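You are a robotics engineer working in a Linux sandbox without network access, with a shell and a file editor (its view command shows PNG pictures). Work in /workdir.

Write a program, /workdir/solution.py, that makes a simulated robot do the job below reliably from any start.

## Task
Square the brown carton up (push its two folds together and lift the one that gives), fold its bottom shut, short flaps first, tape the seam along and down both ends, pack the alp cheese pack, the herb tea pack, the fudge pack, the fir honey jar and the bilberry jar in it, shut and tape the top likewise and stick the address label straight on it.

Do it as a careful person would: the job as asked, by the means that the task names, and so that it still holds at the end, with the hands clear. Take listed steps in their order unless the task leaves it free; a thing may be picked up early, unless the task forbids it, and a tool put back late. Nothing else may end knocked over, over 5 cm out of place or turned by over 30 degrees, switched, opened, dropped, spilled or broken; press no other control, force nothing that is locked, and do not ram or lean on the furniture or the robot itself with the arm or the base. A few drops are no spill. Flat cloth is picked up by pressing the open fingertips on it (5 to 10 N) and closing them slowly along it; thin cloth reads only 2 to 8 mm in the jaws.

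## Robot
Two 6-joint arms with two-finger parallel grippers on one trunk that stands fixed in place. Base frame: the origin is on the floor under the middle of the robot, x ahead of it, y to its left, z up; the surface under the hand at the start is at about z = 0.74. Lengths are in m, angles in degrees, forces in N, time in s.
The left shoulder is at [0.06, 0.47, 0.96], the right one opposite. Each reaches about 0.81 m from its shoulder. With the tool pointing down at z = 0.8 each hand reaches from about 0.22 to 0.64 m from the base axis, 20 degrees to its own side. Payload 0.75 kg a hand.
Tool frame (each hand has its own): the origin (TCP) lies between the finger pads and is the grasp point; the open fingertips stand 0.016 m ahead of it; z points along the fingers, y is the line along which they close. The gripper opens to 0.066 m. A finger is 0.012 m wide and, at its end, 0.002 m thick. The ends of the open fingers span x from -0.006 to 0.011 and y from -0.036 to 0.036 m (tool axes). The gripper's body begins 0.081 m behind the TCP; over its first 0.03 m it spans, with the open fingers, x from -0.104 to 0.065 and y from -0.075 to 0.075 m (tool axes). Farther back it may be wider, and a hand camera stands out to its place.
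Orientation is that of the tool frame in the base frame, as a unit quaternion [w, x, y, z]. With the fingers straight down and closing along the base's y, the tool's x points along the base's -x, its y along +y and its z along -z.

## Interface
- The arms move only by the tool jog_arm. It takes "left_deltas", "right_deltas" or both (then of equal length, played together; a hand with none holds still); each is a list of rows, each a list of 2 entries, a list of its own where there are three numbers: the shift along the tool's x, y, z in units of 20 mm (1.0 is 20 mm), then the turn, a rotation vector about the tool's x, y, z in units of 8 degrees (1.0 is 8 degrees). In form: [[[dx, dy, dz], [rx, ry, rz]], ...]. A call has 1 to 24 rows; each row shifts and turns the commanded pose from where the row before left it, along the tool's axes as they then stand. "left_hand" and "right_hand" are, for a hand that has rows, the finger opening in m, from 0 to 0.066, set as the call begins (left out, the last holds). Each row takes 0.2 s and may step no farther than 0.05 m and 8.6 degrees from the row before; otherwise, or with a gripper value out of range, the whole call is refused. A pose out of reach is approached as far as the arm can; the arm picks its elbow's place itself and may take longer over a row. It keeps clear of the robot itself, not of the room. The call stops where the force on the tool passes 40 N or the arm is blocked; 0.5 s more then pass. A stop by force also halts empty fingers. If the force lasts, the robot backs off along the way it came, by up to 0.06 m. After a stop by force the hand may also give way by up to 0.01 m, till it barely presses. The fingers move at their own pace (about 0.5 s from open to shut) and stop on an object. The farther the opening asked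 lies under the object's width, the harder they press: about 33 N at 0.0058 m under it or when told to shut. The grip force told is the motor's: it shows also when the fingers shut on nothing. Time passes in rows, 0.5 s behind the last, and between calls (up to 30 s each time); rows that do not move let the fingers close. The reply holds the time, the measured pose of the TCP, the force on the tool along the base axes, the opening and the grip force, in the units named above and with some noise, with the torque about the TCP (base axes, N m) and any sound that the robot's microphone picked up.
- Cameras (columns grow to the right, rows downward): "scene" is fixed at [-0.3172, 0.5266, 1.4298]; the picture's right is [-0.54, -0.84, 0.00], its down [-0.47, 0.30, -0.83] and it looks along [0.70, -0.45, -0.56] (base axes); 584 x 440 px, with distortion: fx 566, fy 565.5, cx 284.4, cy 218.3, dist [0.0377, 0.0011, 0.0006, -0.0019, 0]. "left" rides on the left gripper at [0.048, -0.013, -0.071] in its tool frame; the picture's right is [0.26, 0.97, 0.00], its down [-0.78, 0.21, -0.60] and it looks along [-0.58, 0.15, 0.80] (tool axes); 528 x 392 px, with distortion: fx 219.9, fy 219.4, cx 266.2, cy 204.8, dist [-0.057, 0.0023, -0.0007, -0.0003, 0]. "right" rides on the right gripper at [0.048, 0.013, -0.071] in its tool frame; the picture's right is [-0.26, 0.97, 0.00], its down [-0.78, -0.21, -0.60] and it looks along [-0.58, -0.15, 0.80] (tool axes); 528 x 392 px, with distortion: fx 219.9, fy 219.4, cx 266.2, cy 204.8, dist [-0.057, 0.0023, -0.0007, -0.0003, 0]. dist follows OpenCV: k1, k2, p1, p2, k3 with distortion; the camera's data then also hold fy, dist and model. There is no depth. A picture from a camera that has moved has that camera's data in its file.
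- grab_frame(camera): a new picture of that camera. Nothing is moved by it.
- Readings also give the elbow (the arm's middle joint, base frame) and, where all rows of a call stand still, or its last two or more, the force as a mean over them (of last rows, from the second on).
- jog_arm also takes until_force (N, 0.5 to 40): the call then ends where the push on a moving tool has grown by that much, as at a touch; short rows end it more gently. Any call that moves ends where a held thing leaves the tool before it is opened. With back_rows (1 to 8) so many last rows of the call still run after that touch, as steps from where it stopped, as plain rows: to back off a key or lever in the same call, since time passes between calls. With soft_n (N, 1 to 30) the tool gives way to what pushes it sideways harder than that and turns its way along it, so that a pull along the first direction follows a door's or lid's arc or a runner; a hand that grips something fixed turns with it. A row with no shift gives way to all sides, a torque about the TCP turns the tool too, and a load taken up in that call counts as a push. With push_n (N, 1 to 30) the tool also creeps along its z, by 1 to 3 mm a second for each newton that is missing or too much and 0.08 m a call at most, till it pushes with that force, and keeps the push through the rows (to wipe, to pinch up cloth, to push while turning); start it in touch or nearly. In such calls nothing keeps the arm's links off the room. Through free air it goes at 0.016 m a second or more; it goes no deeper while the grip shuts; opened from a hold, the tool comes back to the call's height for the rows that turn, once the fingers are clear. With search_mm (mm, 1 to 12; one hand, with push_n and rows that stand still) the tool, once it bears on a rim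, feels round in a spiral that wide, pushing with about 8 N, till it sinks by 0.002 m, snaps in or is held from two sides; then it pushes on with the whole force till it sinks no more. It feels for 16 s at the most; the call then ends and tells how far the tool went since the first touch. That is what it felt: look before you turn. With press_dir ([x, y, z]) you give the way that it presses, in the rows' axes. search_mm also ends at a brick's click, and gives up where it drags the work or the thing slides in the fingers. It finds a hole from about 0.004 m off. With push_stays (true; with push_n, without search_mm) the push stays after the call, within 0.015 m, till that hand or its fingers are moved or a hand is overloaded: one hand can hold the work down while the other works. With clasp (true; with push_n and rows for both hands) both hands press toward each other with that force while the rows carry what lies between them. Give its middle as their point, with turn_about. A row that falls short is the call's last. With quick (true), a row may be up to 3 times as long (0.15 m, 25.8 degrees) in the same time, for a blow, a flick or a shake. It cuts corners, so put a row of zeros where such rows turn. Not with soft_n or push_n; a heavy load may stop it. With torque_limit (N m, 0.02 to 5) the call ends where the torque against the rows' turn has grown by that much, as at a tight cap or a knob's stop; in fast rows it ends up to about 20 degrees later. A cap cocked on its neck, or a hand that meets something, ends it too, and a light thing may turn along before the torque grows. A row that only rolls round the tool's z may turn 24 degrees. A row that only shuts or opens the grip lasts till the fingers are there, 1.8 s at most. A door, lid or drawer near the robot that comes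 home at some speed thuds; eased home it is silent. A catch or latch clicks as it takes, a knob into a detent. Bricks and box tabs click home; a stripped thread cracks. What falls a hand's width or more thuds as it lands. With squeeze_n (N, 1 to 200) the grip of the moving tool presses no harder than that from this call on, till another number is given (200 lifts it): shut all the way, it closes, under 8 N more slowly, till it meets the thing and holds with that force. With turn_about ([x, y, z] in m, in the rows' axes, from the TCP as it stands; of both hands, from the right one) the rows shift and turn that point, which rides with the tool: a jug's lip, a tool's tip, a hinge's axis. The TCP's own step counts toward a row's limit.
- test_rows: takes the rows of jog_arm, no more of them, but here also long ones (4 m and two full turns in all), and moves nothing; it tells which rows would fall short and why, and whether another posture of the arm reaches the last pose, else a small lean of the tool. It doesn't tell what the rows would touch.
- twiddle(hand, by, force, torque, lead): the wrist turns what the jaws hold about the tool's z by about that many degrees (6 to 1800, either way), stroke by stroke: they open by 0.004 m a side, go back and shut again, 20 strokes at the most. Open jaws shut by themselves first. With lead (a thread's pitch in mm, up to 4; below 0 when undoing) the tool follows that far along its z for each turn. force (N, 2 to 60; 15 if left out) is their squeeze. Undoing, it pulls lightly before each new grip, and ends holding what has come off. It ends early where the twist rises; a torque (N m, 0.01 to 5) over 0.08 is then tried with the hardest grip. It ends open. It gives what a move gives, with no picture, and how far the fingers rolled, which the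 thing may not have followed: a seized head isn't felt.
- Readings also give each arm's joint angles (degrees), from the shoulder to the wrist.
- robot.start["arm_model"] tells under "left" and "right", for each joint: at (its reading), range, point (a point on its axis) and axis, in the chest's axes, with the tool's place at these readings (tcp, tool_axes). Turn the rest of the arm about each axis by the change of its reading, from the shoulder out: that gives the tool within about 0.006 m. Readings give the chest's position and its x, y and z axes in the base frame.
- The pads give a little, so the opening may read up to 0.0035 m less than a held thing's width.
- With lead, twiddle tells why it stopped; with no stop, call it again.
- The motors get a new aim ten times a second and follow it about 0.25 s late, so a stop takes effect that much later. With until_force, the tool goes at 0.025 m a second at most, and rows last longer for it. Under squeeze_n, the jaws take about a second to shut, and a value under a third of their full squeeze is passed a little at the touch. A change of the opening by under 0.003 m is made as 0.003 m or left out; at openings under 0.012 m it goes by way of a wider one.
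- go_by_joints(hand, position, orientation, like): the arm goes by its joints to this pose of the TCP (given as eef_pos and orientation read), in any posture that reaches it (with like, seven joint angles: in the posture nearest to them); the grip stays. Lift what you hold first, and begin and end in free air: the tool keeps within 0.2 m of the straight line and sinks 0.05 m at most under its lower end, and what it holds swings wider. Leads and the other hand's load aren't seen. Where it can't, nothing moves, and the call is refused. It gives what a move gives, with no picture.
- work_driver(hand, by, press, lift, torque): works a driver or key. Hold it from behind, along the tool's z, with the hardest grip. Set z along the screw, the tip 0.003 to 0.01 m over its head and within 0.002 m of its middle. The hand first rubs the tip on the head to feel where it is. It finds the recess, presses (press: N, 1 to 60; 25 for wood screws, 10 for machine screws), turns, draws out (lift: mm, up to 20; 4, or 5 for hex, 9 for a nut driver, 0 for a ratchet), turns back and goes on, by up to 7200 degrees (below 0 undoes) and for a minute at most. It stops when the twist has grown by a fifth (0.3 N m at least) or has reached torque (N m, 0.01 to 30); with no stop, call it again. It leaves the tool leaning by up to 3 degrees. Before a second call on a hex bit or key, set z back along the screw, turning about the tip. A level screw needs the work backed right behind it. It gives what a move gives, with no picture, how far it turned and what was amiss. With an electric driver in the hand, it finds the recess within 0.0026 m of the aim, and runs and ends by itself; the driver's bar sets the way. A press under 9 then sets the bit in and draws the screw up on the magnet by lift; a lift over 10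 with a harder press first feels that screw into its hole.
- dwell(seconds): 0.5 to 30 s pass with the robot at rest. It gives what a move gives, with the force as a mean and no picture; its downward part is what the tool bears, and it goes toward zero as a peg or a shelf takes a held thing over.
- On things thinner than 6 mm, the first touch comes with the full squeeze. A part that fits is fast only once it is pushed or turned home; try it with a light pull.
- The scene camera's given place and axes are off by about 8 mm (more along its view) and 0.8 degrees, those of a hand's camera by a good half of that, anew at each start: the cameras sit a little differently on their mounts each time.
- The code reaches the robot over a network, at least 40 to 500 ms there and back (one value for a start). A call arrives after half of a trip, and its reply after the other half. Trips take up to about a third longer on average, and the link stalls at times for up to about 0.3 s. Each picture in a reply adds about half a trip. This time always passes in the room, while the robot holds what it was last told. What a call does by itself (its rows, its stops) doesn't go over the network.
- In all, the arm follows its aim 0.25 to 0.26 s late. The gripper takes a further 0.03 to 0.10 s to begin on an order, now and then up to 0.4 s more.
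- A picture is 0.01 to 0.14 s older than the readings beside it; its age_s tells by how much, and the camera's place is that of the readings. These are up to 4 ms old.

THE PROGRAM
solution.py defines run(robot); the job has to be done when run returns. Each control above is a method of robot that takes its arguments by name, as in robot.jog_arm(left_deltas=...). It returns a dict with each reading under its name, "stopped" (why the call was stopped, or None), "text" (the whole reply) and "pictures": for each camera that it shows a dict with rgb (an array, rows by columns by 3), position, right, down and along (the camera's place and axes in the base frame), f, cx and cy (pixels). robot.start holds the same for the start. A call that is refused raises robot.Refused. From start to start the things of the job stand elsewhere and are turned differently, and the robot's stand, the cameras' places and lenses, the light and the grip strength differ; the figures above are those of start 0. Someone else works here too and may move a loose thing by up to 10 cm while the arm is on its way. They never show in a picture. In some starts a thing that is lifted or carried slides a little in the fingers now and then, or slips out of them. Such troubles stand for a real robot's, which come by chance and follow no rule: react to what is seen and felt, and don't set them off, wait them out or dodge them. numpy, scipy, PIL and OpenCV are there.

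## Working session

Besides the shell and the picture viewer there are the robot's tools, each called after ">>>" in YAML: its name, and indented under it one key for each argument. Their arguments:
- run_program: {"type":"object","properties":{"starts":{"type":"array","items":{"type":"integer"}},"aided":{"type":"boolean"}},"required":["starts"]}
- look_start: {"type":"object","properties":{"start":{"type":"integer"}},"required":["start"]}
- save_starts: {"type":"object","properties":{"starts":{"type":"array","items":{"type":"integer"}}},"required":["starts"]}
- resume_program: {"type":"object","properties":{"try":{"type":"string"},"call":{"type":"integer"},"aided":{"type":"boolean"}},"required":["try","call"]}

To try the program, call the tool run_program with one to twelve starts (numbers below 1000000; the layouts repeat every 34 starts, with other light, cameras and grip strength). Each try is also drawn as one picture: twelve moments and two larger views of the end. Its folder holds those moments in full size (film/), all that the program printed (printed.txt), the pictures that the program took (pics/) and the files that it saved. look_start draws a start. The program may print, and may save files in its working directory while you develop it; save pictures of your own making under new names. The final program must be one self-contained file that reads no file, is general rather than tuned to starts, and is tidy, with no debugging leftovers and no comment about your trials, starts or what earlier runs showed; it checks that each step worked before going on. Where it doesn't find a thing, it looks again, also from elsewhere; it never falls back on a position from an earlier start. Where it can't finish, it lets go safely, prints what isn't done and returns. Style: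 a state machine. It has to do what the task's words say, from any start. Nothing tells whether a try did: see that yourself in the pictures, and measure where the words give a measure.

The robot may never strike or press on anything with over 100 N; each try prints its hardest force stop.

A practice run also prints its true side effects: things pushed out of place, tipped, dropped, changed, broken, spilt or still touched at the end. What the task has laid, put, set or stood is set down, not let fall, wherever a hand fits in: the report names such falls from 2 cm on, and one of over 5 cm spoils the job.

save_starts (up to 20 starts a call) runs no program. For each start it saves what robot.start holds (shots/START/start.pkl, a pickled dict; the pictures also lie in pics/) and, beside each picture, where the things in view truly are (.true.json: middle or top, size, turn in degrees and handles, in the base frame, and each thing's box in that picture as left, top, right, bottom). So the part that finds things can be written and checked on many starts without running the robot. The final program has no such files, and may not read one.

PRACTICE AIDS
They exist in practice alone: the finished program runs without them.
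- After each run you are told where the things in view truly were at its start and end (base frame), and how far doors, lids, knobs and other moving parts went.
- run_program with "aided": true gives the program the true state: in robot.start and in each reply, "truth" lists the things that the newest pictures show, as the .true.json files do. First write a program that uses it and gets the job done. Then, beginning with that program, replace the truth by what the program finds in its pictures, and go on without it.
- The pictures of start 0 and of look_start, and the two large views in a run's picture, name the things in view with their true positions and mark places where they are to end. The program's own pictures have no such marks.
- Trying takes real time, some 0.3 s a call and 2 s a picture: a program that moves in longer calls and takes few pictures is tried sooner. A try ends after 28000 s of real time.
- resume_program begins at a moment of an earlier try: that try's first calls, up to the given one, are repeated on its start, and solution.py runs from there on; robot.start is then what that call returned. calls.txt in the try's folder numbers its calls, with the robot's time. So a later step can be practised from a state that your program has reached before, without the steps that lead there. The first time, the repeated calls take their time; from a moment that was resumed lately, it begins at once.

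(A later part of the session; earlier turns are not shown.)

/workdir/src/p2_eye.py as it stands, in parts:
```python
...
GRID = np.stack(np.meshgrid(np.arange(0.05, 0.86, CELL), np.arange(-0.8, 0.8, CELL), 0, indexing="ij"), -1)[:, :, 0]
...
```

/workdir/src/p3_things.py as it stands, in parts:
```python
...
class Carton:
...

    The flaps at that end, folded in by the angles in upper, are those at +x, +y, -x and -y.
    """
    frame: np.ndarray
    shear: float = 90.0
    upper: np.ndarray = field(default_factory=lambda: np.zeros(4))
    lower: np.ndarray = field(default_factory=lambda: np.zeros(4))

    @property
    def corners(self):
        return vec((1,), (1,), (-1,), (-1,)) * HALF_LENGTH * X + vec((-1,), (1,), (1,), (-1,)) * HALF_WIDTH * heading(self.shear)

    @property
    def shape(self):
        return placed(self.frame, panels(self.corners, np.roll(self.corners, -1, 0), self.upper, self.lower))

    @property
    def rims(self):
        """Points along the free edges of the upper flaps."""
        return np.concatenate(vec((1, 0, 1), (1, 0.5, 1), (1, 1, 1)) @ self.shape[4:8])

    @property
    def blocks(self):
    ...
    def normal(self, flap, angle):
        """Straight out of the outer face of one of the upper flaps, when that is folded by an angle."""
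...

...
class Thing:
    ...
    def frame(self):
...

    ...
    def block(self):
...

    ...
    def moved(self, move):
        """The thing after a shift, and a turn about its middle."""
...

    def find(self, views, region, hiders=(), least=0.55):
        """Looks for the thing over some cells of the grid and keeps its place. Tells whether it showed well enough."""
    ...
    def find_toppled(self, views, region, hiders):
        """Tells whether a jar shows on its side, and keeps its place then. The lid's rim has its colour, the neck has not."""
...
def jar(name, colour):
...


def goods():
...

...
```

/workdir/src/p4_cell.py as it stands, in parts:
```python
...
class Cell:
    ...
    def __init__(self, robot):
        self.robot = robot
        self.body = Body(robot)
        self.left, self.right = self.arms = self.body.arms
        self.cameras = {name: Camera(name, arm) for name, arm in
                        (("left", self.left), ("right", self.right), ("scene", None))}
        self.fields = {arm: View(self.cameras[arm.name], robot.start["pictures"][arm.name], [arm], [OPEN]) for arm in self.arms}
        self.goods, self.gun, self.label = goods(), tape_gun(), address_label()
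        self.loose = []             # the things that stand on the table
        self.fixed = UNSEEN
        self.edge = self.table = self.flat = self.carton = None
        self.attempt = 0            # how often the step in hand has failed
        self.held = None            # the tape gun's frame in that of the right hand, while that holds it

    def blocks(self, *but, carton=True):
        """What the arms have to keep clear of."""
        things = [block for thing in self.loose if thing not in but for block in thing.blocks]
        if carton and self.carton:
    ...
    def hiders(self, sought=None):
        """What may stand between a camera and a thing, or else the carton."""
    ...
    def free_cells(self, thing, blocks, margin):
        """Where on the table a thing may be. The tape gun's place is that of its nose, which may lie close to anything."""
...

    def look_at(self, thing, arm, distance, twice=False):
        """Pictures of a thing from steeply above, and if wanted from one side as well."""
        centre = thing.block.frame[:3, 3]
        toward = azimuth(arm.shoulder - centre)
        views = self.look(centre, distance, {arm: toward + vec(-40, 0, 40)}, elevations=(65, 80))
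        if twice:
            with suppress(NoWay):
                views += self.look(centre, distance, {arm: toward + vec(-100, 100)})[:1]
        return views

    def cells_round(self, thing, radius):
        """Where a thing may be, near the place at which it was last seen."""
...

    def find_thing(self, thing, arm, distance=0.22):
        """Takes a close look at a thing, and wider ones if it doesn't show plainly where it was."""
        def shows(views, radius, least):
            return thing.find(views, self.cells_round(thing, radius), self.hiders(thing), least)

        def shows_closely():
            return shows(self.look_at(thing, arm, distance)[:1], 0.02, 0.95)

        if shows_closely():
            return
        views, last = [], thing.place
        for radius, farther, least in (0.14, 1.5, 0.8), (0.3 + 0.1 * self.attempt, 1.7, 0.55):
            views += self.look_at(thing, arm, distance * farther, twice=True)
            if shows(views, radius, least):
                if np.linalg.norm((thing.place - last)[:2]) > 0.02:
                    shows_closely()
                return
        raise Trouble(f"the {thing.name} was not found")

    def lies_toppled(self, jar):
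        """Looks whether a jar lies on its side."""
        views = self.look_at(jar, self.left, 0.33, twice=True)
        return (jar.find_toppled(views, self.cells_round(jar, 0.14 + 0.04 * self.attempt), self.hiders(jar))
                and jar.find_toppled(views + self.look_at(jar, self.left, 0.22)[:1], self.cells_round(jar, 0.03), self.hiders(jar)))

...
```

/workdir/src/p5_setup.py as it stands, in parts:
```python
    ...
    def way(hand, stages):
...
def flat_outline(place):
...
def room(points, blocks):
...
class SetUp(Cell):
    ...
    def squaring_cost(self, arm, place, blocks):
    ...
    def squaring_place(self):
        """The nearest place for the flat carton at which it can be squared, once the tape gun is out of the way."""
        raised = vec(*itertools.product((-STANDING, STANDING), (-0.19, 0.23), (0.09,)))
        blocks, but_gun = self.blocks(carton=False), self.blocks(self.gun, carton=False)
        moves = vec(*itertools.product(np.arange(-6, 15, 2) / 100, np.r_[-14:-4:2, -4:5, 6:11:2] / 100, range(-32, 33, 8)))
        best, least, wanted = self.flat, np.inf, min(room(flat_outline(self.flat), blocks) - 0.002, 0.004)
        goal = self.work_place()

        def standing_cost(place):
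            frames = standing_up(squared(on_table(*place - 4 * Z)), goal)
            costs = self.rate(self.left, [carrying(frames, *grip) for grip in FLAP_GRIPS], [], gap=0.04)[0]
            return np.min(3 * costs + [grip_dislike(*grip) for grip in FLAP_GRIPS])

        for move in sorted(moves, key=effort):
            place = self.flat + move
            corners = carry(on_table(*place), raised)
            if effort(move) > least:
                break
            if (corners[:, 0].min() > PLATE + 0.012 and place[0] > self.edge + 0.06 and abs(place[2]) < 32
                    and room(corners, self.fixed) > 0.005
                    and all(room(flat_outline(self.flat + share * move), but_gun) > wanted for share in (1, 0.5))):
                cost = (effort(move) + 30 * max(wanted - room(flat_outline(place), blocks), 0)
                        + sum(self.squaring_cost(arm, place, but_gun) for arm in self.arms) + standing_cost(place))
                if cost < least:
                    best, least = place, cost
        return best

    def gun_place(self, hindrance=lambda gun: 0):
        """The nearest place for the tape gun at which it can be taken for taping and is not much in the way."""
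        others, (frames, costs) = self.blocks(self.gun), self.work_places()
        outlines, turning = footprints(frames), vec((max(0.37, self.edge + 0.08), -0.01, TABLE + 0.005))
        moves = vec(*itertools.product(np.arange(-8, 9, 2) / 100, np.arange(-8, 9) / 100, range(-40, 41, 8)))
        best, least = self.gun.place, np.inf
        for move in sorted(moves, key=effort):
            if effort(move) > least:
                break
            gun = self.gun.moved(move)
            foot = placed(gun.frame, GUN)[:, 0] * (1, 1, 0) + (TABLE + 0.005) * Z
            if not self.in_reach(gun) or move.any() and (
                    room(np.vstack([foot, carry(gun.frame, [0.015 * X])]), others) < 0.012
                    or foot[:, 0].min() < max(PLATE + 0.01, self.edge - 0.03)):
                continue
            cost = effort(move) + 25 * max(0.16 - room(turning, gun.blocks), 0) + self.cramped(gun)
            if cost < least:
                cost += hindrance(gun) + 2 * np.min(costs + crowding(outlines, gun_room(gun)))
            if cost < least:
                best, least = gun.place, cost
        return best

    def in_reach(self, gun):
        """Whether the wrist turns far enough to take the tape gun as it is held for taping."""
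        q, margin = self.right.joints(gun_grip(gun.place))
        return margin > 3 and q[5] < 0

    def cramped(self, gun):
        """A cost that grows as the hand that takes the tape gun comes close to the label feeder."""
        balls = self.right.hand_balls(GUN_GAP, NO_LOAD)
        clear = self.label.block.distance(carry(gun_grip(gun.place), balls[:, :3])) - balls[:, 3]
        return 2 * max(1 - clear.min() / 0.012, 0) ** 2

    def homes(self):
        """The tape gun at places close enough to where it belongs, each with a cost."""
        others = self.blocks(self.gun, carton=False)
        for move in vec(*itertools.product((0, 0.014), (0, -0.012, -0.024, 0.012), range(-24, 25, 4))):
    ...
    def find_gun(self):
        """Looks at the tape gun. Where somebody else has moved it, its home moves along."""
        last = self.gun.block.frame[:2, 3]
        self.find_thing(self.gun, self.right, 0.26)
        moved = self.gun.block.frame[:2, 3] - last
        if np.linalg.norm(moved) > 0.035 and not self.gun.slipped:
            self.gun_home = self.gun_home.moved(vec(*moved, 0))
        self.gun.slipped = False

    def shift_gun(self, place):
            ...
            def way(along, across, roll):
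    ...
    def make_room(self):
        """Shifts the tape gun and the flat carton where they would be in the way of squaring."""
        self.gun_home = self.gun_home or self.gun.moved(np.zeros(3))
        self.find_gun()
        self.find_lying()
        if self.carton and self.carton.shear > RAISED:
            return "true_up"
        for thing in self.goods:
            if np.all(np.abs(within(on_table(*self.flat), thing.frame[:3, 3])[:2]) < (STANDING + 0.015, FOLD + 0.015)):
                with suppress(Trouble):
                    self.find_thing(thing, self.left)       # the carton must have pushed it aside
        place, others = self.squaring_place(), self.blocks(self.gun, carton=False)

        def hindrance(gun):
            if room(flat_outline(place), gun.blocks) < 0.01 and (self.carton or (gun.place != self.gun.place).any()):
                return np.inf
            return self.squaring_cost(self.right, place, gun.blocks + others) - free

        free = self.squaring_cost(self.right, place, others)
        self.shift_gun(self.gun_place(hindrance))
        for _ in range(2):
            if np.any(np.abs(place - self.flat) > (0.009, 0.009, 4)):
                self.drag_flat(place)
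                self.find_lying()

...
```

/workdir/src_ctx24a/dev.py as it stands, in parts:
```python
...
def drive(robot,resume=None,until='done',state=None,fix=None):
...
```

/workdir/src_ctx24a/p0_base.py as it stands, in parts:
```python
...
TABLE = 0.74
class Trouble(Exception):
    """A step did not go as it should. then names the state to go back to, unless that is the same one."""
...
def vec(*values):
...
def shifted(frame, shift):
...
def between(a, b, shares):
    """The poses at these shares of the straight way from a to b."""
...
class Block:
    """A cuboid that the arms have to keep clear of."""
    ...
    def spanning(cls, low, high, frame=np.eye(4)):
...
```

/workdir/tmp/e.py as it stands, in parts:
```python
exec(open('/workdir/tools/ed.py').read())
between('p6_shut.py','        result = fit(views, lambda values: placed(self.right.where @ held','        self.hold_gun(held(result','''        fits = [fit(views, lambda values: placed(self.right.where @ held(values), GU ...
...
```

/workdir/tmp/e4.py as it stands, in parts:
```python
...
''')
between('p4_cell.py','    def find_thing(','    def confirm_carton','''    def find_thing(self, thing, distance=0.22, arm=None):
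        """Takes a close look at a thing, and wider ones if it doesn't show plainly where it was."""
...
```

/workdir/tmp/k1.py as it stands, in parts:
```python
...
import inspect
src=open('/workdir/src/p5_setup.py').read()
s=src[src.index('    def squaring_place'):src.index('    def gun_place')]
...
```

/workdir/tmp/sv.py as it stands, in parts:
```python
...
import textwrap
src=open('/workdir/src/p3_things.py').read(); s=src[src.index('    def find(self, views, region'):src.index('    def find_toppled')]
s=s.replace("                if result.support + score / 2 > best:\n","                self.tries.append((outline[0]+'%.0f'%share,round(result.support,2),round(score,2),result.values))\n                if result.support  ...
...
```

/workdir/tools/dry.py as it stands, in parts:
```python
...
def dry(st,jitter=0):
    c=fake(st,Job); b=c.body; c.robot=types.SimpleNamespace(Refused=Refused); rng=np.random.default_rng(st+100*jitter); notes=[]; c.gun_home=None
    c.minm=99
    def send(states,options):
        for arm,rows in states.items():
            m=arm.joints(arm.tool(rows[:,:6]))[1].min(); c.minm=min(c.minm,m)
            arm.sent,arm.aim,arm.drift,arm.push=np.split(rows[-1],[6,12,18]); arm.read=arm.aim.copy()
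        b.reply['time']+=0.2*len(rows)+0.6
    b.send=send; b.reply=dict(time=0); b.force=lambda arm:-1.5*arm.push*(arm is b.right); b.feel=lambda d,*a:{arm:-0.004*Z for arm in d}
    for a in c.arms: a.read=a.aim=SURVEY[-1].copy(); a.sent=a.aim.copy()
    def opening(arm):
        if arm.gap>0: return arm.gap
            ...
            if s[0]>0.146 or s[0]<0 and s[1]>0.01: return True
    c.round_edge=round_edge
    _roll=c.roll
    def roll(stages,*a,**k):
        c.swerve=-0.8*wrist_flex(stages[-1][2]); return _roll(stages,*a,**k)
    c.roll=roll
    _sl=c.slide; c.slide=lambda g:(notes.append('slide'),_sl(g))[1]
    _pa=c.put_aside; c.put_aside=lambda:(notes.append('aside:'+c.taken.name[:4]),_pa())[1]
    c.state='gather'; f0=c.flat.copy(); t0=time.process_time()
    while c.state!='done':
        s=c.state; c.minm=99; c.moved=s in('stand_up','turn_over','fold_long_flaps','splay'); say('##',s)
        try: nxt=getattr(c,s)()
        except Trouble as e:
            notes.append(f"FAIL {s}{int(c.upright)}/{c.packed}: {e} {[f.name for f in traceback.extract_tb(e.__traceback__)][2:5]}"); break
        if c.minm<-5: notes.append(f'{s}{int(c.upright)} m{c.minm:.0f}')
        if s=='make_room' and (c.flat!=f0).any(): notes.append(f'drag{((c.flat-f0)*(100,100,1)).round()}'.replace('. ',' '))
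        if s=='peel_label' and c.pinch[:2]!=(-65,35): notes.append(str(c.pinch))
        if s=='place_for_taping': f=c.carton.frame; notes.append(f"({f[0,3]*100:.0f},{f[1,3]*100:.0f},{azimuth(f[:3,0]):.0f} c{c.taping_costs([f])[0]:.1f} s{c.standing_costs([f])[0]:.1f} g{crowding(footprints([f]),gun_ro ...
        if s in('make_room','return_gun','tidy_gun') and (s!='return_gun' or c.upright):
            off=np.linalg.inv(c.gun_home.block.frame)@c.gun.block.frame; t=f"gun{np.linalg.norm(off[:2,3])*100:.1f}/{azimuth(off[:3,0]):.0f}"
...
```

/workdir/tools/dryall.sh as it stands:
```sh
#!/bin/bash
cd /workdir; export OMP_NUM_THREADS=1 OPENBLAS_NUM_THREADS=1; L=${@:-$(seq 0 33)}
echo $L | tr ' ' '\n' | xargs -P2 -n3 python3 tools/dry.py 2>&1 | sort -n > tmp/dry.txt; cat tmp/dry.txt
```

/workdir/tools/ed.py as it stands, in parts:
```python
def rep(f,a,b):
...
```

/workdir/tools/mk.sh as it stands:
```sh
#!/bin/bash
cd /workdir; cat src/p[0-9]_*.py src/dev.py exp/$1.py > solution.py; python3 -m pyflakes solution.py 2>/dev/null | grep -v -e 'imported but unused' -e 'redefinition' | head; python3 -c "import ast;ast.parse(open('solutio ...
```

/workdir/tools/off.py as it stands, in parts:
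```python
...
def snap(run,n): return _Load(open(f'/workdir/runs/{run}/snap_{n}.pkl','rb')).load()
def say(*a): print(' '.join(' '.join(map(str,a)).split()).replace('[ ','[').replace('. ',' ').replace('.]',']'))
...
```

```bash
cd /workdir && python3 - <<'E'
exec(open('/workdir/tools/ed.py').read())
rep('p4_cell.py','''        self.loose = []
        for thing in self.goods[::-1] + [self.gun, self.label]:
            free = self.free_cells(thing, [leaflet] + self.blocks()[len(self.fixed):], 0.012)
            side = np.sign(GRID[..., 1] - self.flat[1]) == (-1 if thing is self.gun or thing is self.label else 1)
            if not (thing.find(views, free & side) or thing.find(views, free)):
                raise Trouble(f"the {thing.name} was not found")
            self.loose.append(thing)
        self.fixed = [leaflet]
''','''        self.loose, doubtful = [], []
        for thing in self.goods[::-1] + [self.gun, self.label]:
            arm = self.left if thing in self.goods else self.right
            free = self.free_cells(thing, [leaflet] + self.blocks()[len(self.fixed):], 0.012)
            if not thing.find(views, free & (arm.mirror * (GRID[..., 1] - self.flat[1]) < 0), least=0.9):
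                if not thing.find(views, free):
                    raise Trouble(f"the {thing.name} was not found")
                doubtful.append((thing, arm))
            self.loose.append(thing)
        self.fixed = [leaflet]
        for thing, arm in doubtful:
            self.find_thing(thing, arm)
''')
rep('p4_cell.py','''    def look_at(self, thing, arm, distance, twice=False):
        """Pictures of a thing from steeply above, and if wanted from one side as well."""
        centre = thing.block.frame[:3, 3]
''','''    def look_at(self, centre, arm, distance, twice=False):
        """Pictures of a point from steeply above, and if wanted from one side as well."""
''')
between('p4_cell.py','    def find_thing(self','    def lies_toppled','''    def find_thing(self, thing, arm, distance=0.22):
        """Takes a close look at a thing. If it doesn't show plainly, wider ones follow, and then the hand's half of the table."""
        def shows(views, radius, least):
            return thing.find(views, self.cells_round(thing, radius), self.hiders(thing), least)

        def shows_closely():
            return shows(self.look_at(thing.centre, arm, distance)[:1], 0.02, 0.95)

        if shows_closely():
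            return
        views, last = [], thing.place
        half = [vec(x, -arm.mirror * y, TABLE) for x, y in ((0.35, 0.2), (0.35, 0.45), (0.55, 0.45), (0.55, 0.2))]
        for points, farther, radius, least in ([thing.centre], 1.5, 0.14, 0.8), ([thing.centre], 1.7, 0.3, 0.8), (half, 1.6, 2, 0.55):
            for point in points:
                with suppress(NoWay):
                    views += self.look_at(point, arm, (distance + 0.01 * self.attempt) * farther, twice=len(points) == 1)
            if views and shows(views, radius, least):
                if np.linalg.norm((thing.place - last)[:2]) > 0.02:
                    shows_closely()
                return
        raise Trouble(f"the {thing.name} was not found")

''')
rep('p4_cell.py','views = self.look_at(jar, self.left, 0.33, twice=True)','views = self.look_at(jar.centre, self.left, 0.33, twice=True)')
rep('p4_cell.py','''                and jar.find_toppled(views + self.look_at(jar, self.left, 0.22)[:1], self.cells_round(jar, 0.03), self.hiders(jar)))''',
'''                and jar.find_toppled(views + self.look_at(jar.centre, self.left, 0.22)[:1], self.cells_round(jar, 0.03),
                                     self.hiders(jar)))''')
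rep('p3_things.py','''    @property
    def blocks(self):
        return [Block.spanning(low, high, self.frame)''','''    @property
    def centre(self):
        return self.block.frame[:3, 3]

    @property
    def blocks(self):
        return [Block.spanning(low, high, self.frame)''')
rep('p5_setup.py','last = self.gun.block.frame[:2, 3]','last = self.gun.centre')
rep('p5_setup.py','moved = self.gun.block.frame[:2, 3] - last','moved = self.gun.centre - last')
rep('p5_setup.py','self.gun_home.moved(vec(*moved, 0))','self.gun_home.moved(moved)')
E
sed -n 112,145p src/p7_pack.py; grep -n "gun_place\|squaring_place" src/*.py; cat src/p0_base.py | sed -n 1,40p
```

```text
            start, goal = self.carton.frame, self.work_place()
            if np.linalg.norm((start - goal)[:2, 3]) > 0.045 or abs(turn_between(start, goal)[2]) > 25:
                (self.draw if abs(self.carton.upper[1]) < 8 else self.slide)(goal)
        return self.task

    def place_for_taping(self):
        """Slides the carton back to its place, should it have got out of the tape gun's reach, or too close to something."""
        self.inspect(0.02, (1, 6, 1, 6), SHUT)
        frames = self.carton.frame, self.work_place()
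        now, there = self.taping_costs(frames) + self.standing_costs(frames) + crowding(footprints(frames), gun_room(self.gun))
        say('place costs', round(now, 2), round(there, 2))
        if now > max(0.7, there + 0.3) and self.attempt < 3:
            self.slide(frames[1])

    def tidy_gun(self):
        """Brings the tape gun back to where it belongs if it lies too far off, and first makes room for it."""
        for _ in range(3):
            off = np.linalg.inv(self.gun_home.block.frame) @ self.gun.block.frame
            say('gun off', off[:2, 3], azimuth(off[:3, 0]))
            if np.linalg.norm(off[:2, 3]) < 0.04 and abs(azimuth(off[:3, 0])) < 26:
                return
            self.find_gun()
            start = self.carton.frame
            shifts = vec(*itertools.product(np.arange(-2, 7) / 100, np.arange(0, 13) / 100, [0]))
            frames = [shifted(start, shift) for shift in shifts]
            outlines, costs = footprints(frames), self.standing_costs(frames) + [effort(shift) for shift in shifts]
            gun, costs = min(((gun, costs + cost + crowding(outlines, gun_room(gun))) for gun, cost in self.homes()),
                             key=lambda home: home[1].min())
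            if shifts[costs.argmin()].any():
                self.slide(frames[costs.argmin()])
            self.shift_gun(gun.place)
        raise Trouble("the tape gun does not stay where it is put")

    def turning_place(self):
src/p5_setup.py:150:    def squaring_place(self):
src/p5_setup.py:177:    def gun_place(self, hindrance=lambda gun: 0):
src/p5_setup.py:287:        place, others = self.squaring_place(), self.blocks(self.gun, carton=False)
src/p5_setup.py:295:        self.shift_gun(self.gun_place(hindrance))
src/p6_shut.py:202:                self.shift_gun(self.gun_place())
"""Sets up a carton, packs it, tapes it shut and labels it, with two arms and their cameras.

Lengths are in m, angles in degrees, forces in N. Poses are 4 x 4 matrices in the base frame.
"""
import itertools
from collections import Counter
from contextlib import suppress
from dataclasses import dataclass, field, replace

import cv2
import numpy as np
from scipy.ndimage import map_coordinates
from scipy.spatial.transform import Rotation

X, Y, Z = np.eye(3)
TABLE = 0.74


class Trouble(Exception):
    """A step did not go as it should. then names the state to go back to, unless that is the same one."""

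    def __init__(self, message, then=None):
        super().__init__(message)
        self.then = then


class NoWay(Trouble):
    """None of the ways that were thought of is within reach and clear."""


# ---------------------------------------------------------------- geometry

def vec(*values):
    return np.array(values, float)


def unit(v):
    return v / np.linalg.norm(v, axis=-1, keepdims=True)
```

```bash
cd /workdir && python3 - <<'E'
exec(open('/workdir/tools/ed.py').read())
rep('p5_setup.py','''    def squaring_place(self):
        """The nearest place for the flat carton at which it can be squared, once the tape gun is out of the way."""
''','''    def squaring_place(self, *movable):
        """The nearest place for the flat carton at which it can be squared, once the movable things are out of the way."""
''')
rep('p5_setup.py','blocks, but_gun = self.blocks(carton=False), self.blocks(self.gun, carton=False)','blocks, staying = self.blocks(carton=False), self.blocks(*movable, carton=False)')
rep('p5_setup.py','share * move), but_gun) > wanted','share * move), staying) > wanted')
rep('p5_setup.py','self.squaring_cost(arm, place, but_gun)','self.squaring_cost(arm, place, staying)')
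rep('p5_setup.py','''        """The nearest place for the tape gun at which it can be taken for taping and is not much in the way."""''',
'''        """The nearest place for the tape gun at which it can be taken for taping and is not much in the way, and its cost."""''')
rep('p5_setup.py','''                best, least = gun.place, cost
        return best
''','''                best, least = gun.place, cost
        return best, least

    def hindrance(self, place):
        """What it costs to square the carton at a place beside the tape gun, as a function of the latter."""
        others = self.blocks(self.gun, carton=False)
        free = self.squaring_cost(self.right, place, others)
        touching = min(room(flat_outline(self.flat), self.gun.blocks), 0) - 0.002

        def cost(gun):
            wanted = 0.01 if self.carton or (gun.place != self.gun.place).any() else touching
            if room(flat_outline(place), gun.blocks) < wanted or np.isinf(free):
                return np.inf
            return self.squaring_cost(self.right, place, gun.blocks + others) - free

        return cost
''')
between('p5_setup.py','        place, others = self.squaring_place(), self.blocks','        for _ in range(2):\n            if np.any(np.abs(place','''        for movable in [self.gun], []:
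            place = self.squaring_place(*movable)
            aside, cost = self.gun_place(self.hindrance(place))
            say('room', place - self.flat, aside - self.gun.place, round(cost, 2))
            if np.isfinite(cost):
                break
        self.shift_gun(aside)
''')
rep('p6_shut.py','self.shift_gun(self.gun_place())','self.shift_gun(self.gun_place()[0])')
E
cat > tmp/k1.py <<'E'
exec(open('/workdir/tools/off.py').read())
for n in 40,69:
    c=snap('103_start182',n)
    if n==40: c.gun_home=c.gun.moved(np.zeros(3)); c.flat=vec(0.354,-0.057,7.72); c.gun.place=vec(0.508,-0.426,-0.613)
    else: c.gun.place=vec(0.51,-0.446,8.9)
    for movable in [c.gun],[]:
        t0=time.process_time(); place=c.squaring_place(*movable); aside,cost=c.gun_place(c.hindrance(place)); print(n,place-c.flat,aside-c.gun.place,cost,time.process_time()-t0)
E
python3 tmp/k1.py; cat tools/layouts.py | head -30
```

```text
40 [ 0.06 -0.1  -8.  ] [0. 0. 0.] inf 5.2961774660000005
40 [0.02 0.01 0.  ] [0. 0. 0.] 0.03837801569117016 3.077636053
69 [0. 0. 0.] [0. 0. 0.] inf 0.6531450309999993
69 [0.   0.06 0.  ] [0. 0. 0.] inf 3.2813712519999996
import json,glob,numpy as np
def layout(s):
    T={}
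    for f in glob.glob(f'/workdir/shots/{s}/pics/*.true.json'):
        for t in json.load(open(f))['things']: T[t['name']]=t
    return T
def carton(T):
    c=T.get('brown carton') or T['brown carton inside']; a=np.radians(c['yaw']+90); ex=np.array([np.cos(a),np.sin(a)]); ey=np.array([-ex[1],ex[0]])
    o=np.array(c['centre'][:2])-0.085*ey if 'centre' in c else np.array(c['top'][:2])-0.085*ey+0.05*ex
    return o,ex,ey,c['yaw']+90
GOODS=['alp cheese pack','herb tea pack','fudge pack','fir honey jar','bilberry jar']
```

```bash
cd /workdir && python3 - <<'E'
s=open('tools/dry.py').read()
s=s.replace("    c.minm=99\n    def send","""    if os.environ.get('N'):
        g=np.random.default_rng(st+1000*int(os.environ['N'])); common=vec(*g.normal(0,0.006,2),0)
        c.flat=c.flat+common+g.normal(0,1,3)*(0.001,0.001,0.4); c.edge+=common[0]+g.normal(0,0.005); c.fixed[0].frame=shifted(c.fixed[0].frame,X*(common[0]+g.normal(0,0.008)))
        for t in c.loose: t.place=t.place+common+g.normal(0,1,3)*(0.002,0.002,0.6*(not t.is_jar))
    c.table=GRID[...,0]>c.edge
    c.minm=99
    def send""",1)
s=s.replace("        if s=='peel_label'","""        if s=='make_room':
            r=room(flat_outline(c.flat)+0.02*Z,c.gun.blocks)
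            if r<0: notes.append(f'OVERLAP{r*1000:.0f}')
            if c.fallback: notes.append('FALLBACK')
        if s=='peel_label'""",1)
s=s.replace("    c.state='gather';","    c.fallback=False; _sq=c.squaring_place\n    def sq(*m): c.fallback=not m; return _sq(*m)\n    c.squaring_place=sq\n    c.state='gather';",1)
open('tools/dry.py','w').write(s)
E
cat > exp/sv.py <<'E'
def main(robot): drive(robot,until='gather')
E
bash tools/mk.sh sv; (for n in 1 2; do N=$n J=$n bash tools/dryall.sh > tmp/dry_N$n.txt 2>&1; done &)
```

```text
(no output)
```

```bash
cd /workdir && python3 tmp/near.py 103 | cut -c1-130; python3 tmp/lat.py 103 | cut -c1-140; grep -E "seam|far end|near end" runs/103_start191/printed.txt | cut -c1-200
```

```text
bottom
103 180 lvl 14/-3  n6 pass 154,-18/-13 | 140,-29/-18 140,-34/-22 139,-45/-33 139,-57/-46 152,-59/-49 | moved 5 2
103 181 lvl 13/-1  n6 pass 146,-12/-12 | 139,-26/-22 139,-33/-24 139,-44/-34 139,-57/-47 150,-61/-51 | moved 4 2
103 183 lvl 13/4   n5 pass 144, -6/-10 | 140,-19/-17 139,-26/-19 140,-37/-28 140,-50/-41 154,-56/-46 | moved 5 2
103 185 lvl 14/4   n5 pass 143, -7/-11 | 140,-21/-20 141,-26/-21 140,-35/-31 140,-48/-42 150,-52/-46 | moved 6 2
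103 186 lvl 14/-6  n6 pass 153,-18/-18 | 139,-25/-22 139,-34/-24 139,-45/-34 139,-59/-49 154,-62/-52 | moved 5 3
103 187 lvl 15/-0  n4 pass 143, -6/-9  | 139,-21/-16 139,-28/-17 140,-41/-29 138,-51/-41 151,-57/-46 | moved 3 0
103 188 lvl 15/2   n5 pass 143, -6/-10 | 139,-20/-19 140,-29/-19 139,-38/-29 139,-51/-42 152,-55/-45 | moved 4 1
103 190 lvl 14/2   n5 pass 142, -6/-7  | 141,-20/-19 140,-23/-20 140,-34/-30 141,-47/-41 153,-51/-47 | moved 9 3
103 191 lvl 14/1   n5 pass 144, -9/-15 | 139,-21/-20 139,-25/-22 140,-36/-31 139,-49/-44 150,-53/-48 | moved 4 1
103 192 lvl 14/-4  n5 pass 141, -6/-14 | 139,-21/-18 139,-30/-22 139,-40/-32 140,-55/-45 151,-57/-49 | moved 3 0
103 193 lvl 14/2   n5 pass 145, -9/-12 | 140,-24/-22 139,-30/-25 140,-38/-33 139,-50/-45 150,-55/-49 | moved 6 2
top
103 181 lvl 13/-1  n6 pass 144,-12/-17 | 138,-22/-18 139,-30/-21 139,-42/-32 138,-54/-45 145,-57/-48 | moved 2 0
103 183 lvl 15/4   n5 pass 141, -7/-7  | 140,-19/-13 140,-28/-16 139,-37/-26 139,-48/-37 145,-54/-42 | moved 2 0
103 185 lvl 14/0   n6 pass 145,-12/-17 | 139,-23/-22 138,-32/-23 139,-44/-33 139,-57/-46 148,-60/-50 | moved 1 0
103 186 lvl 13/-5  n6 pass 150,-16/-14 | 139,-25/-19 140,-33/-22 139,-41/-30 140,-56/-44 151,-61/-50 | moved 6 1
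103 187 lvl 14/-7  n6 pass 151,-21/-22 | 140,-30/-21 137,-34/-22 139,-48/-33 139,-61/-46 149,-66/-51 | moved 0 0
103 188 lvl 13/-2  n6 pass 145,-12/-17 | 140,-24/-19 139,-32/-22 138,-40/-30 139,-54/-44 149,-58/-48 | moved 1 0
103 190 lvl 14/3   n6 pass 142, -5/-12 | 140,-17/-13 139,-23/-15 139,-34/-24 140,-48/-37 147,-50/-42 | moved 4 1
103 191 lvl 14/-11 n5 pass 151,-17/-21 | 140,-20/-22 138,-27/-23 138,-40/-34 139,-55/-47 152,-58/-51 | moved 0 0
103 191 lvl 13/-3  n5 pass 146,-16/-21 | 139,-21/-22 139,-29/-24 138,-37/-32 139,-52/-45 151,-58/-52 | moved 1 0
103 192 lvl 15/-5  n6 pass 146,-12/-17 | 139,-24/-19 138,-31/-22 138,-41/-33 139,-55/-46 148,-59/-49 | moved 0 0
103 193 lvl 15/0   n6 pass 145,-14/-19 | 139,-20/-20 139,-29/-21 139,-40/-31 139,-54/-44 147,-58/-49 | moved 1 0
bottom
103_start180 ('361', '-58') 151   1/0    -1/-2    3/1     3/0     5/-5    0/-6   -1/-6   -3/-7   -8/-10 | z -46 -57
103_start181 ('332', '-47') 155   3/5     1/-1   -1/-3    2/0    -3/-5   -2/-7    0/-7   -3/-6   -6/-8  | z -47 -57
103_start183 ('344', '-42') 156   5/2     3/0     3/0     4/1     2/-4    2/-8    2/-7   -2/-6   -5/-9  | z -41 -50
103_start185 ('342', '-45') 155   5/2     1/0     8/3     4/0     1/-6    1/-6    0/-7   -2/-7   -4/-10 | z -42 -48
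103_start186 ('408', '-86') 145   4/1    -2/-2    2/-2    5/0     6/-5    6/-7    1/-7    1/-7   -1/-9  | z -51 -59
103_start187 ('350', '-45') 155   4/-3    4/-2    9/1     8/1     5/-3    3/-5    3/-7    1/-8    1/-9  | z -40 -51
103_start188 ('340', '-45') 157   6/3     3/0     4/1     5/1    -4/-5   -1/-8   -4/-8   -6/-6   -5/-7  | z -40 -51
103_start190 ('328', '-16') 158  -2/0    -1/0     4/1     1/-1   -1/-4    1/-7   -5/-8   -7/-8   -8/-9  | z -42 -47
103_start191 ('332', '-45') 155   5/3     2/0     3/-1    6/0     0/-4    0/-7   -1/-8   -4/-8   -6/-8  | z -41 -49
103_start192 ('348', '-37') 155   8/4     4/0     5/1     5/0     3/-4    0/-7    3/-7    3/-7    0/-10 | z -41 -55
103_start193 ('339', '-49') 153   3/4     0/0     1/0    -3/-2   -1/-2   -3/-6   -5/-6   -5/-6   -6/-6  | z -42 -50
top
103_start181 ('354', '-30') 155   3/3     2/0     0/-2    4/1    -1/-3   -1/-10   1/-10   3/-8    4/-7  | z -46 -54
103_start183 ('371', '-19') 156   3/2     2/1     0/1     2/0     0/-5   -1/-6   -1/-7   -2/-8   -1/-10 | z -38 -48
103_start185 ('360', '-34') 154   9/7    -1/-2   -1/-3    1/-2   -1/-5   -2/-7    0/-7    0/-7   -3/-9  | z -51 -57
103_start186 ('403', '-69') 158   8/6     0/-1   -3/-4    1/-1    0/-5   -4/-7   -6/-8   -7/-9   -5/-10 | z -51 -56
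103_start187 ('364', '-22') 154   8/7     3/2    -2/-4    2/0    -1/-4   -4/-8   -1/-8    4/-7    3/-7  | z -47 -61
103_start188 ('355', '-31') 155   5/8    -2/-1   -4/-4   -1/-1   -2/-4   -4/-9   -3/-8   -3/-9   -1/-8  | z -51 -54
103_start190 ('375', '-19') 159  -1/-3    2/-1    4/0     3/-1   -1/-4   -3/-10  -4/-10  -2/-8   -2/-9  | z -39 -48
103_start191 ('354', '-27') 153   9/8     1/0     5/4    10/-1    3/-6    3/-8    4/-9    4/-9    4/-9  | z -51 -55
103_start191 ('353', '-27') 153   7/6     2/2    -4/-5    4/0     1/-4    1/-8    1/-7   -1/-10   0/-10 | z -50 -52
103_start192 ('354', '-25') 155   8/5     4/1     1/-2    3/-1    0/-5   -7/-7   -6/-9   -4/-9   -5/-9  | z -47 -55
103_start193 ('369', '-26') 154   4/5    -4/-1   -3/-3    0/-2   -3/-3   -2/-7   -1/-8    1/-7   -2/-9  | z -48 -54
[286 470s] far end [36 35 35 37]
[286 470s] seam [66 65 64 64 65 64 67 65 65 62 58 58 60 64 65 66 66 68 68]
[286 470s] near end [73 74 74 74]
[685 1128s] far end [48 48 50 49]
[685 1128s] seam [59 4 1 1 1 1 1 1 1 1 1 1 25 42 64 66 67 68 68]
While trying to check the tape: there is not enough tape on the seam.
[798 1292s] far end [49 49 49 50]
[798 1292s] seam [63 63 58 59 61 64 64 63 64 65 64 65 64 62 64 65 67 67 68]
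[798 1292s] near end [80 79 79 77]
```

```bash
cd /workdir && awk '/\] tape$/{n++} n==2' runs/103_start191/printed.txt | head -42 | cut -c1-190; cat tmp/chk.py; python3 tmp/chk.py 103_start191 676 685
```

```text
[597 1008s] tape
[604 1019s] box [0.36 -0.028 0.798] az 153 sh 90 [89 51 89 51] sup 0.94 | true [0.354 -0.027 0.797] az 153 up 1.00 bB90 bT50 bW90 fT50 lT88 lW90 rB90 rT88 rW90
[604 1019s] gun [52.367 0.006 -0.004 0 0 -0 -0.599 -0.022 -0.142] 0.8 292 true [-178 -4 -6] own [-178 -7 -12] box [354 -27 797] 153 50 F [2 1 -3] [-6 2 0]
[611 1032s] [-0.148 -0.058 -3 ] true [-148 -1 -50] own [-146 -1 -57] box [354 -27 797] 153 90 F [-1 -1 -2] [-6 4 13]
[613 1035s] [-0.136 -0.042 -3 ] rip, snap, rip true [-137 9 -51] own [-118 8 -53] box [353 -27 797] 153 90 F [-8 -3 -7] [-5 3 16]
[615 1037s] [-0.136 -0.008 0 ] rip true [-137 1 -15] own [-117 0 -18] box [353 -27 797] 153 90 F [-5 -0 -8] [-4 4 14]
[617 1038s] [-0.136 -0.002 0 ] true [-138 -1 -12] own [-117 -2 -15] box [353 -27 797] 153 90 F [-5 1 -7] [-4 4 16]
[619 1040s] [-0.136 0 0 ] true [-136 1 -7] own [-117 -0 -10] box [353 -27 797] 153 90 F [-6 1 -7] [-3 3 16]
[621 1040s] [-0.136 0.003 0 ] true [-137 1 -6] own [-117 -1 -9] box [353 -27 797] 153 90 F [-6 0 -7] [-3 2 16]
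[623 1042s] [-0.136 0.006 0 ] true [-136 1 -4] own [-117 -2 -7] box [353 -27 797] 153 90 F [-5 2 -7] [-4 4 14]
[625 1042s] [-0.136 0.008 0 ] true [-136 -1 1] own [-117 -2 -2] box [353 -27 797] 153 90 F [-4 1 -6] [-4 3 14]
[627 1043s] [-0.132 0.01 0 ] rip true [-127 -3 13] own [-107 -5 10] box [353 -27 797] 153 90 F [-7 -6 1] [-2 3 14]
[629 1046s] [-0.075 0.012 6 ] true [-127 5 11] own [-108 4 3] box [353 -27 797] 153 90 F [-11 -7 5] [-3 2 15]
[631 1048s] [-0.04 0.012 8 ] true [-75 4 17] own [-48 -5 7] box [353 -27 797] 153 90 F [-3 -5 9] [-3 3 14]
[637 1062s] [0.02 0.012 20 ] snap true [-13 10 17] own [10 -1 2] box [353 -27 797] 153 90 F [-1 1 6] [-2 0 9]
[639 1067s] [0.07 0.012 34 ] true [49 7 15] own [68 -3 -5] box [353 -27 797] 153 90 F [-3 6 0] [-2 0 9]
[641 1071s] [0.115 0.012 54 ] rip, rip true [103 3 14] own [114 -6 -11] box [353 -27 797] 153 90 F [-5 5 -1] [-2 1 10]
[643 1073s] [0.12 0.012 58 ] true [111 3 14] own [120 -6 -10] box [353 -27 797] 153 90 F [-6 6 -1] [-1 0 10]
[645 1074s] [0.124 0.012 58 ] true [114 0 14] own [124 -6 -10] box [353 -27 797] 153 90 F [-5 6 0] [-2 1 10]
[647 1075s] [0.128 0.012 58 ] true [118 1 13] own [127 -5 -10] box [353 -27 797] 153 90 F [-5 5 -0] [-2 1 11]
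[649 1076s] [0.132 0.012 58 ] true [122 1 13] own [132 -6 -10] box [353 -27 797] 153 90 F [-6 6 -1] [-1 1 10]
[651 1077s] [0.136 0.012 58 ] true [151 5 -17] own [143 -2 -21] box [353 -27 797] 153 90 F [-6 6 -4] [-1 1 11]
[653 1080s] [0.136 -0.015 62 ] rip true [140 3 -20] own [132 -8 -22] box [353 -27 797] 153 90 F [-3 7 -4] [-2 1 9]
[655 1081s] [0.136 -0.028 63 ] true [138 4 -27] own [126 -9 -23] box [353 -27 797] 153 90 F [3 4 -4] [-2 1 9]
[657 1083s] [0.136 -0.041 63 ] rip true [138 4 -40] own [124 -9 -34] box [353 -27 797] 153 90 F [7 1 -2] [-2 1 10]
[659 1084s] [0.136 -0.054 63 ] snap, rip true [139 4 -55] own [124 -9 -47] box [353 -27 797] 153 90 F [5 2 -2] [-1 1 9]
[661 1086s] [0.148 -0.054 63 ] true [152 -9 -58] own [137 -15 -51] box [353 -27 797] 153 90 F [-7 7 -4] [-0 -0 11]
[663 1090s] [0.176 -0.01 40 ] true [179 2 -18] own [167 -7 -20] box [353 -27 797] 153 90 F [6 -8 -4] [-2 1 10]
[665 1094s] [0.126 0.08 20 ] snap true [138 -3 77] own [127 -10 70] box [353 -27 797] 153 90 F [-0 -1 -7] [-1 0 10]
[666 1096s] return_gun
[675 1118s] thing tape gun [0.57 -0.416 -0.287] ([0.415, -0.363, 0.769], -1.0)
[675 1118s] check_tape
[679 1121s] box [0.36 -0.028 0.798] az 153 sh 90 [89 49 89 57] sup 0.85 | true [0.353 -0.027 0.797] az 153 up 1.00 bT90 bW90 fT90 lT90 lW90 rT90 rW90
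[679 1121s] box [0.36 -0.027 0.798] az 153 sh 90 [91 88 90 88] sup 0.90 | true [0.353 -0.027 0.797] az 153 up 1.00 bT90 bW90 fT90 lT90 lW90 rT90 rW90
[685 1128s] far end [48 48 50 49]
[685 1128s] seam [59 4 1 1 1 1 1 1 1 1 1 1 25 42 64 66 67 68 68]
While trying to check the tape: there is not enough tape on the seam.
[685 1128s] TROUBLE [('check_tape', 2172)]
[689 1133s] place_for_taping
[693 1136s] box [0.36 -0.027 0.798] az 153 sh 90 [89 50 89 50] sup 0.87 | true [0.353 -0.027 0.797] az 153 up 1.00 bT90 bW90 fT90 lT90 lW90 rT90 rW90
[693 1136s] box [0.361 -0.026 0.798] az 153 sh 90 [90 88 90 89] sup 0.95 | true [0.353 -0.027 0.797] az 153 up 1.00 bT90 bW90 fT90 lT90 lW90 rT90 rW90
[693 1136s] place costs 0.15 0.0
import sys
exec(open('/workdir/tools/off.py').read())
run,n0,n1=sys.argv[1],int(sys.argv[2]),int(sys.argv[3])
ex=pickle.load(open(f'/workdir/runs/{run}/extra.pkl','rb')); r=Rig(run)
for a,o in zip(r.arms,ex['offsets']): a.offsets=o
for c,(k,t) in zip(r.cams,ex['cams']): c.correction,c.table_colour=k,t
fr=[f for f in ex['fits'] if f['n']<=n1][-1]['frame']; ims=[]
for k,e in enumerate(r.shots):
    if n0<e['n']<=n1:
        v=r.view(k); im=v.rgb[...,::-1].copy(); im[(v.open==0)&(np.indices(v.open.shape).sum(0)%4==0)]=(160,60,0)
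        print(e['n'],e['cam'])
        for name,(p,nrm) in TAPE_COURSE.items():
            c=stripe_contrast(v,fr,p,nrm); print('    ',name,(c*100).round())
            for u in v.pixels(within(v.frame(),carry(fr,p[~np.isnan(c)]))): cv2.circle(im,tuple(int(x) for x in u),1,(0,0,255),-1)
        ims.append(im)
sheet(ims,3,0.9)
677 left
     far end [nan nan nan nan]
     seam [59.  4.  1.  1.  1.  1.  1.  1.  1.  1.  1.  1.  1. 42. 32. 19.  7.  8. 15.]
     near end [nan nan nan nan]
678 right
     far end [nan nan nan nan]
     seam [58.  1.  1.  1.  1.  1.  1.  1.  0.  1.  1.  1.  4.  7.  7.  6.  6. 10. 18.]
     near end [nan nan nan nan]
679 scene
     far end [nan nan nan nan]
     seam [nan nan nan nan nan nan nan nan nan nan nan nan nan nan nan nan 54. 50. 50.]
     near end [58. 62. 61. 60.]
681 left
     far end [nan nan nan nan]
     seam [nan nan  1.  1.  1.  1.  0.  0.  1.  1.  1.  1.  0. 38. 64. 66. 67. 68. 68.]
     near end [77. 78. 77. 75.]
682 scene
     far end [nan nan nan nan]
     seam [57.  9.  1. nan nan nan nan nan nan nan nan nan nan nan nan nan nan nan nan]
     near end [nan nan nan nan]
684 right
     far end [48. 48. 50. 49.]
     seam [ 7.  0.  0.  0.  1.  1.  1.  1.  0.  0.  1.  1. 25. 42. nan nan nan nan nan]
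     near end [nan nan nan nan]
685 scene
     far end [nan nan nan nan]
     seam [60.  8.  1. nan nan nan nan nan nan nan nan nan nan nan nan nan nan nan nan]
     near end [nan nan nan nan]
```

View /workdir/tmp/m.png

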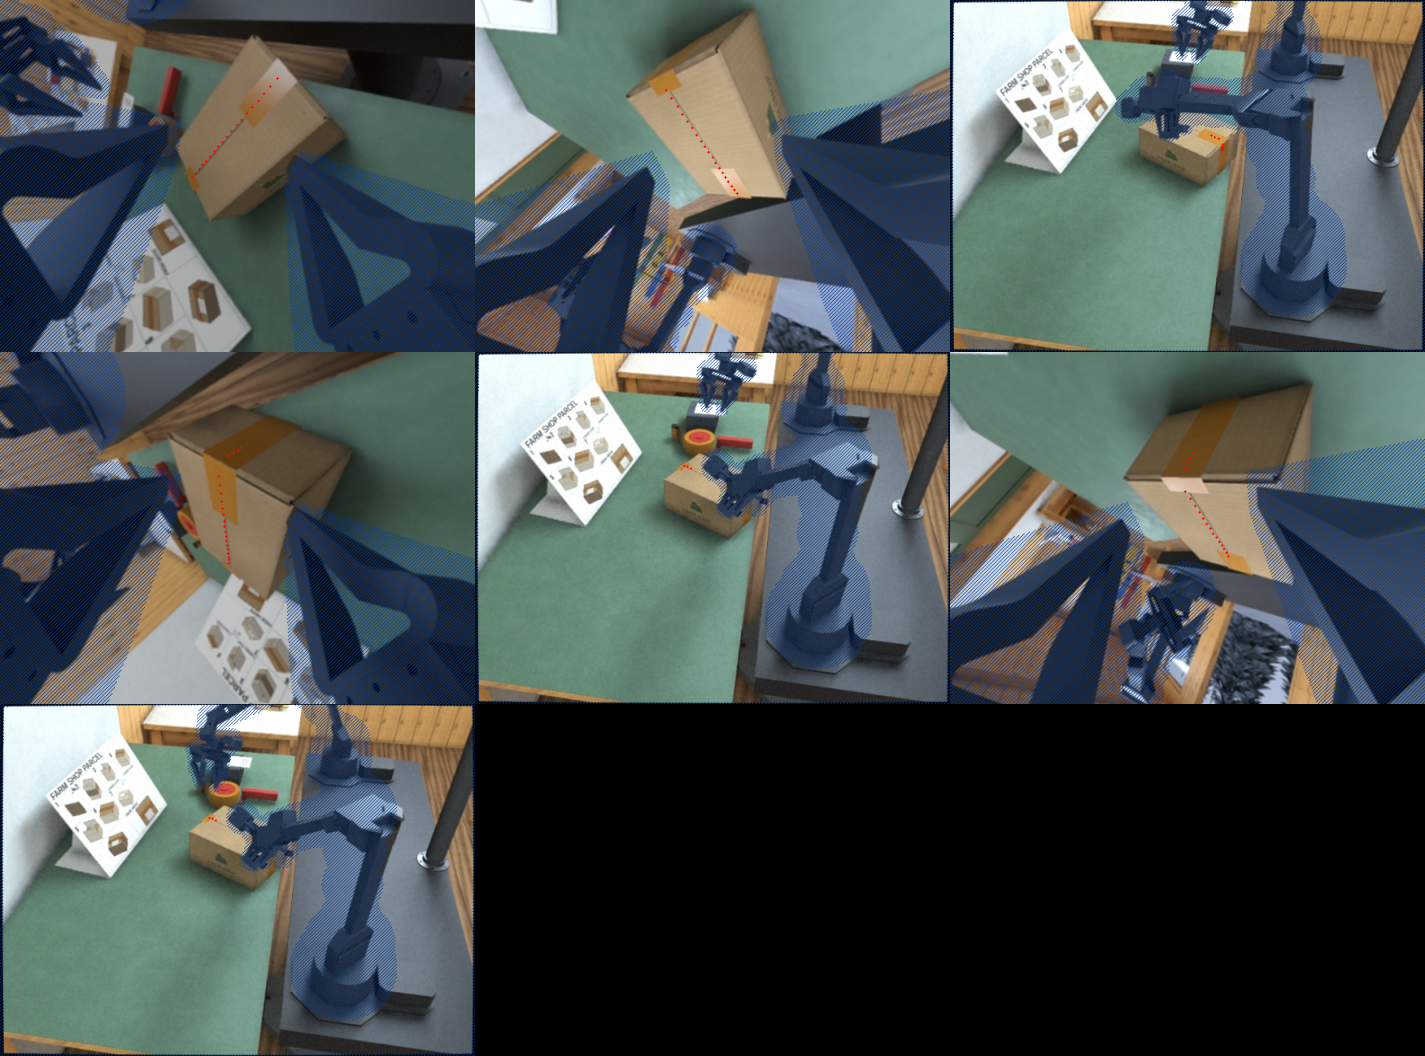

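```bash
cd /workdir && ls tmp/dry_N*.txt && tail -n 40 tmp/dry_N1.txt && echo ------- && tail -n 40 tmp/dry_N2.txt; ps aux | grep -c dry
```

```text
tmp/dry_N1.txt
-------
5tail: cannot open 'tmp/dry_N2.txt' for reading: No such file or directory
```

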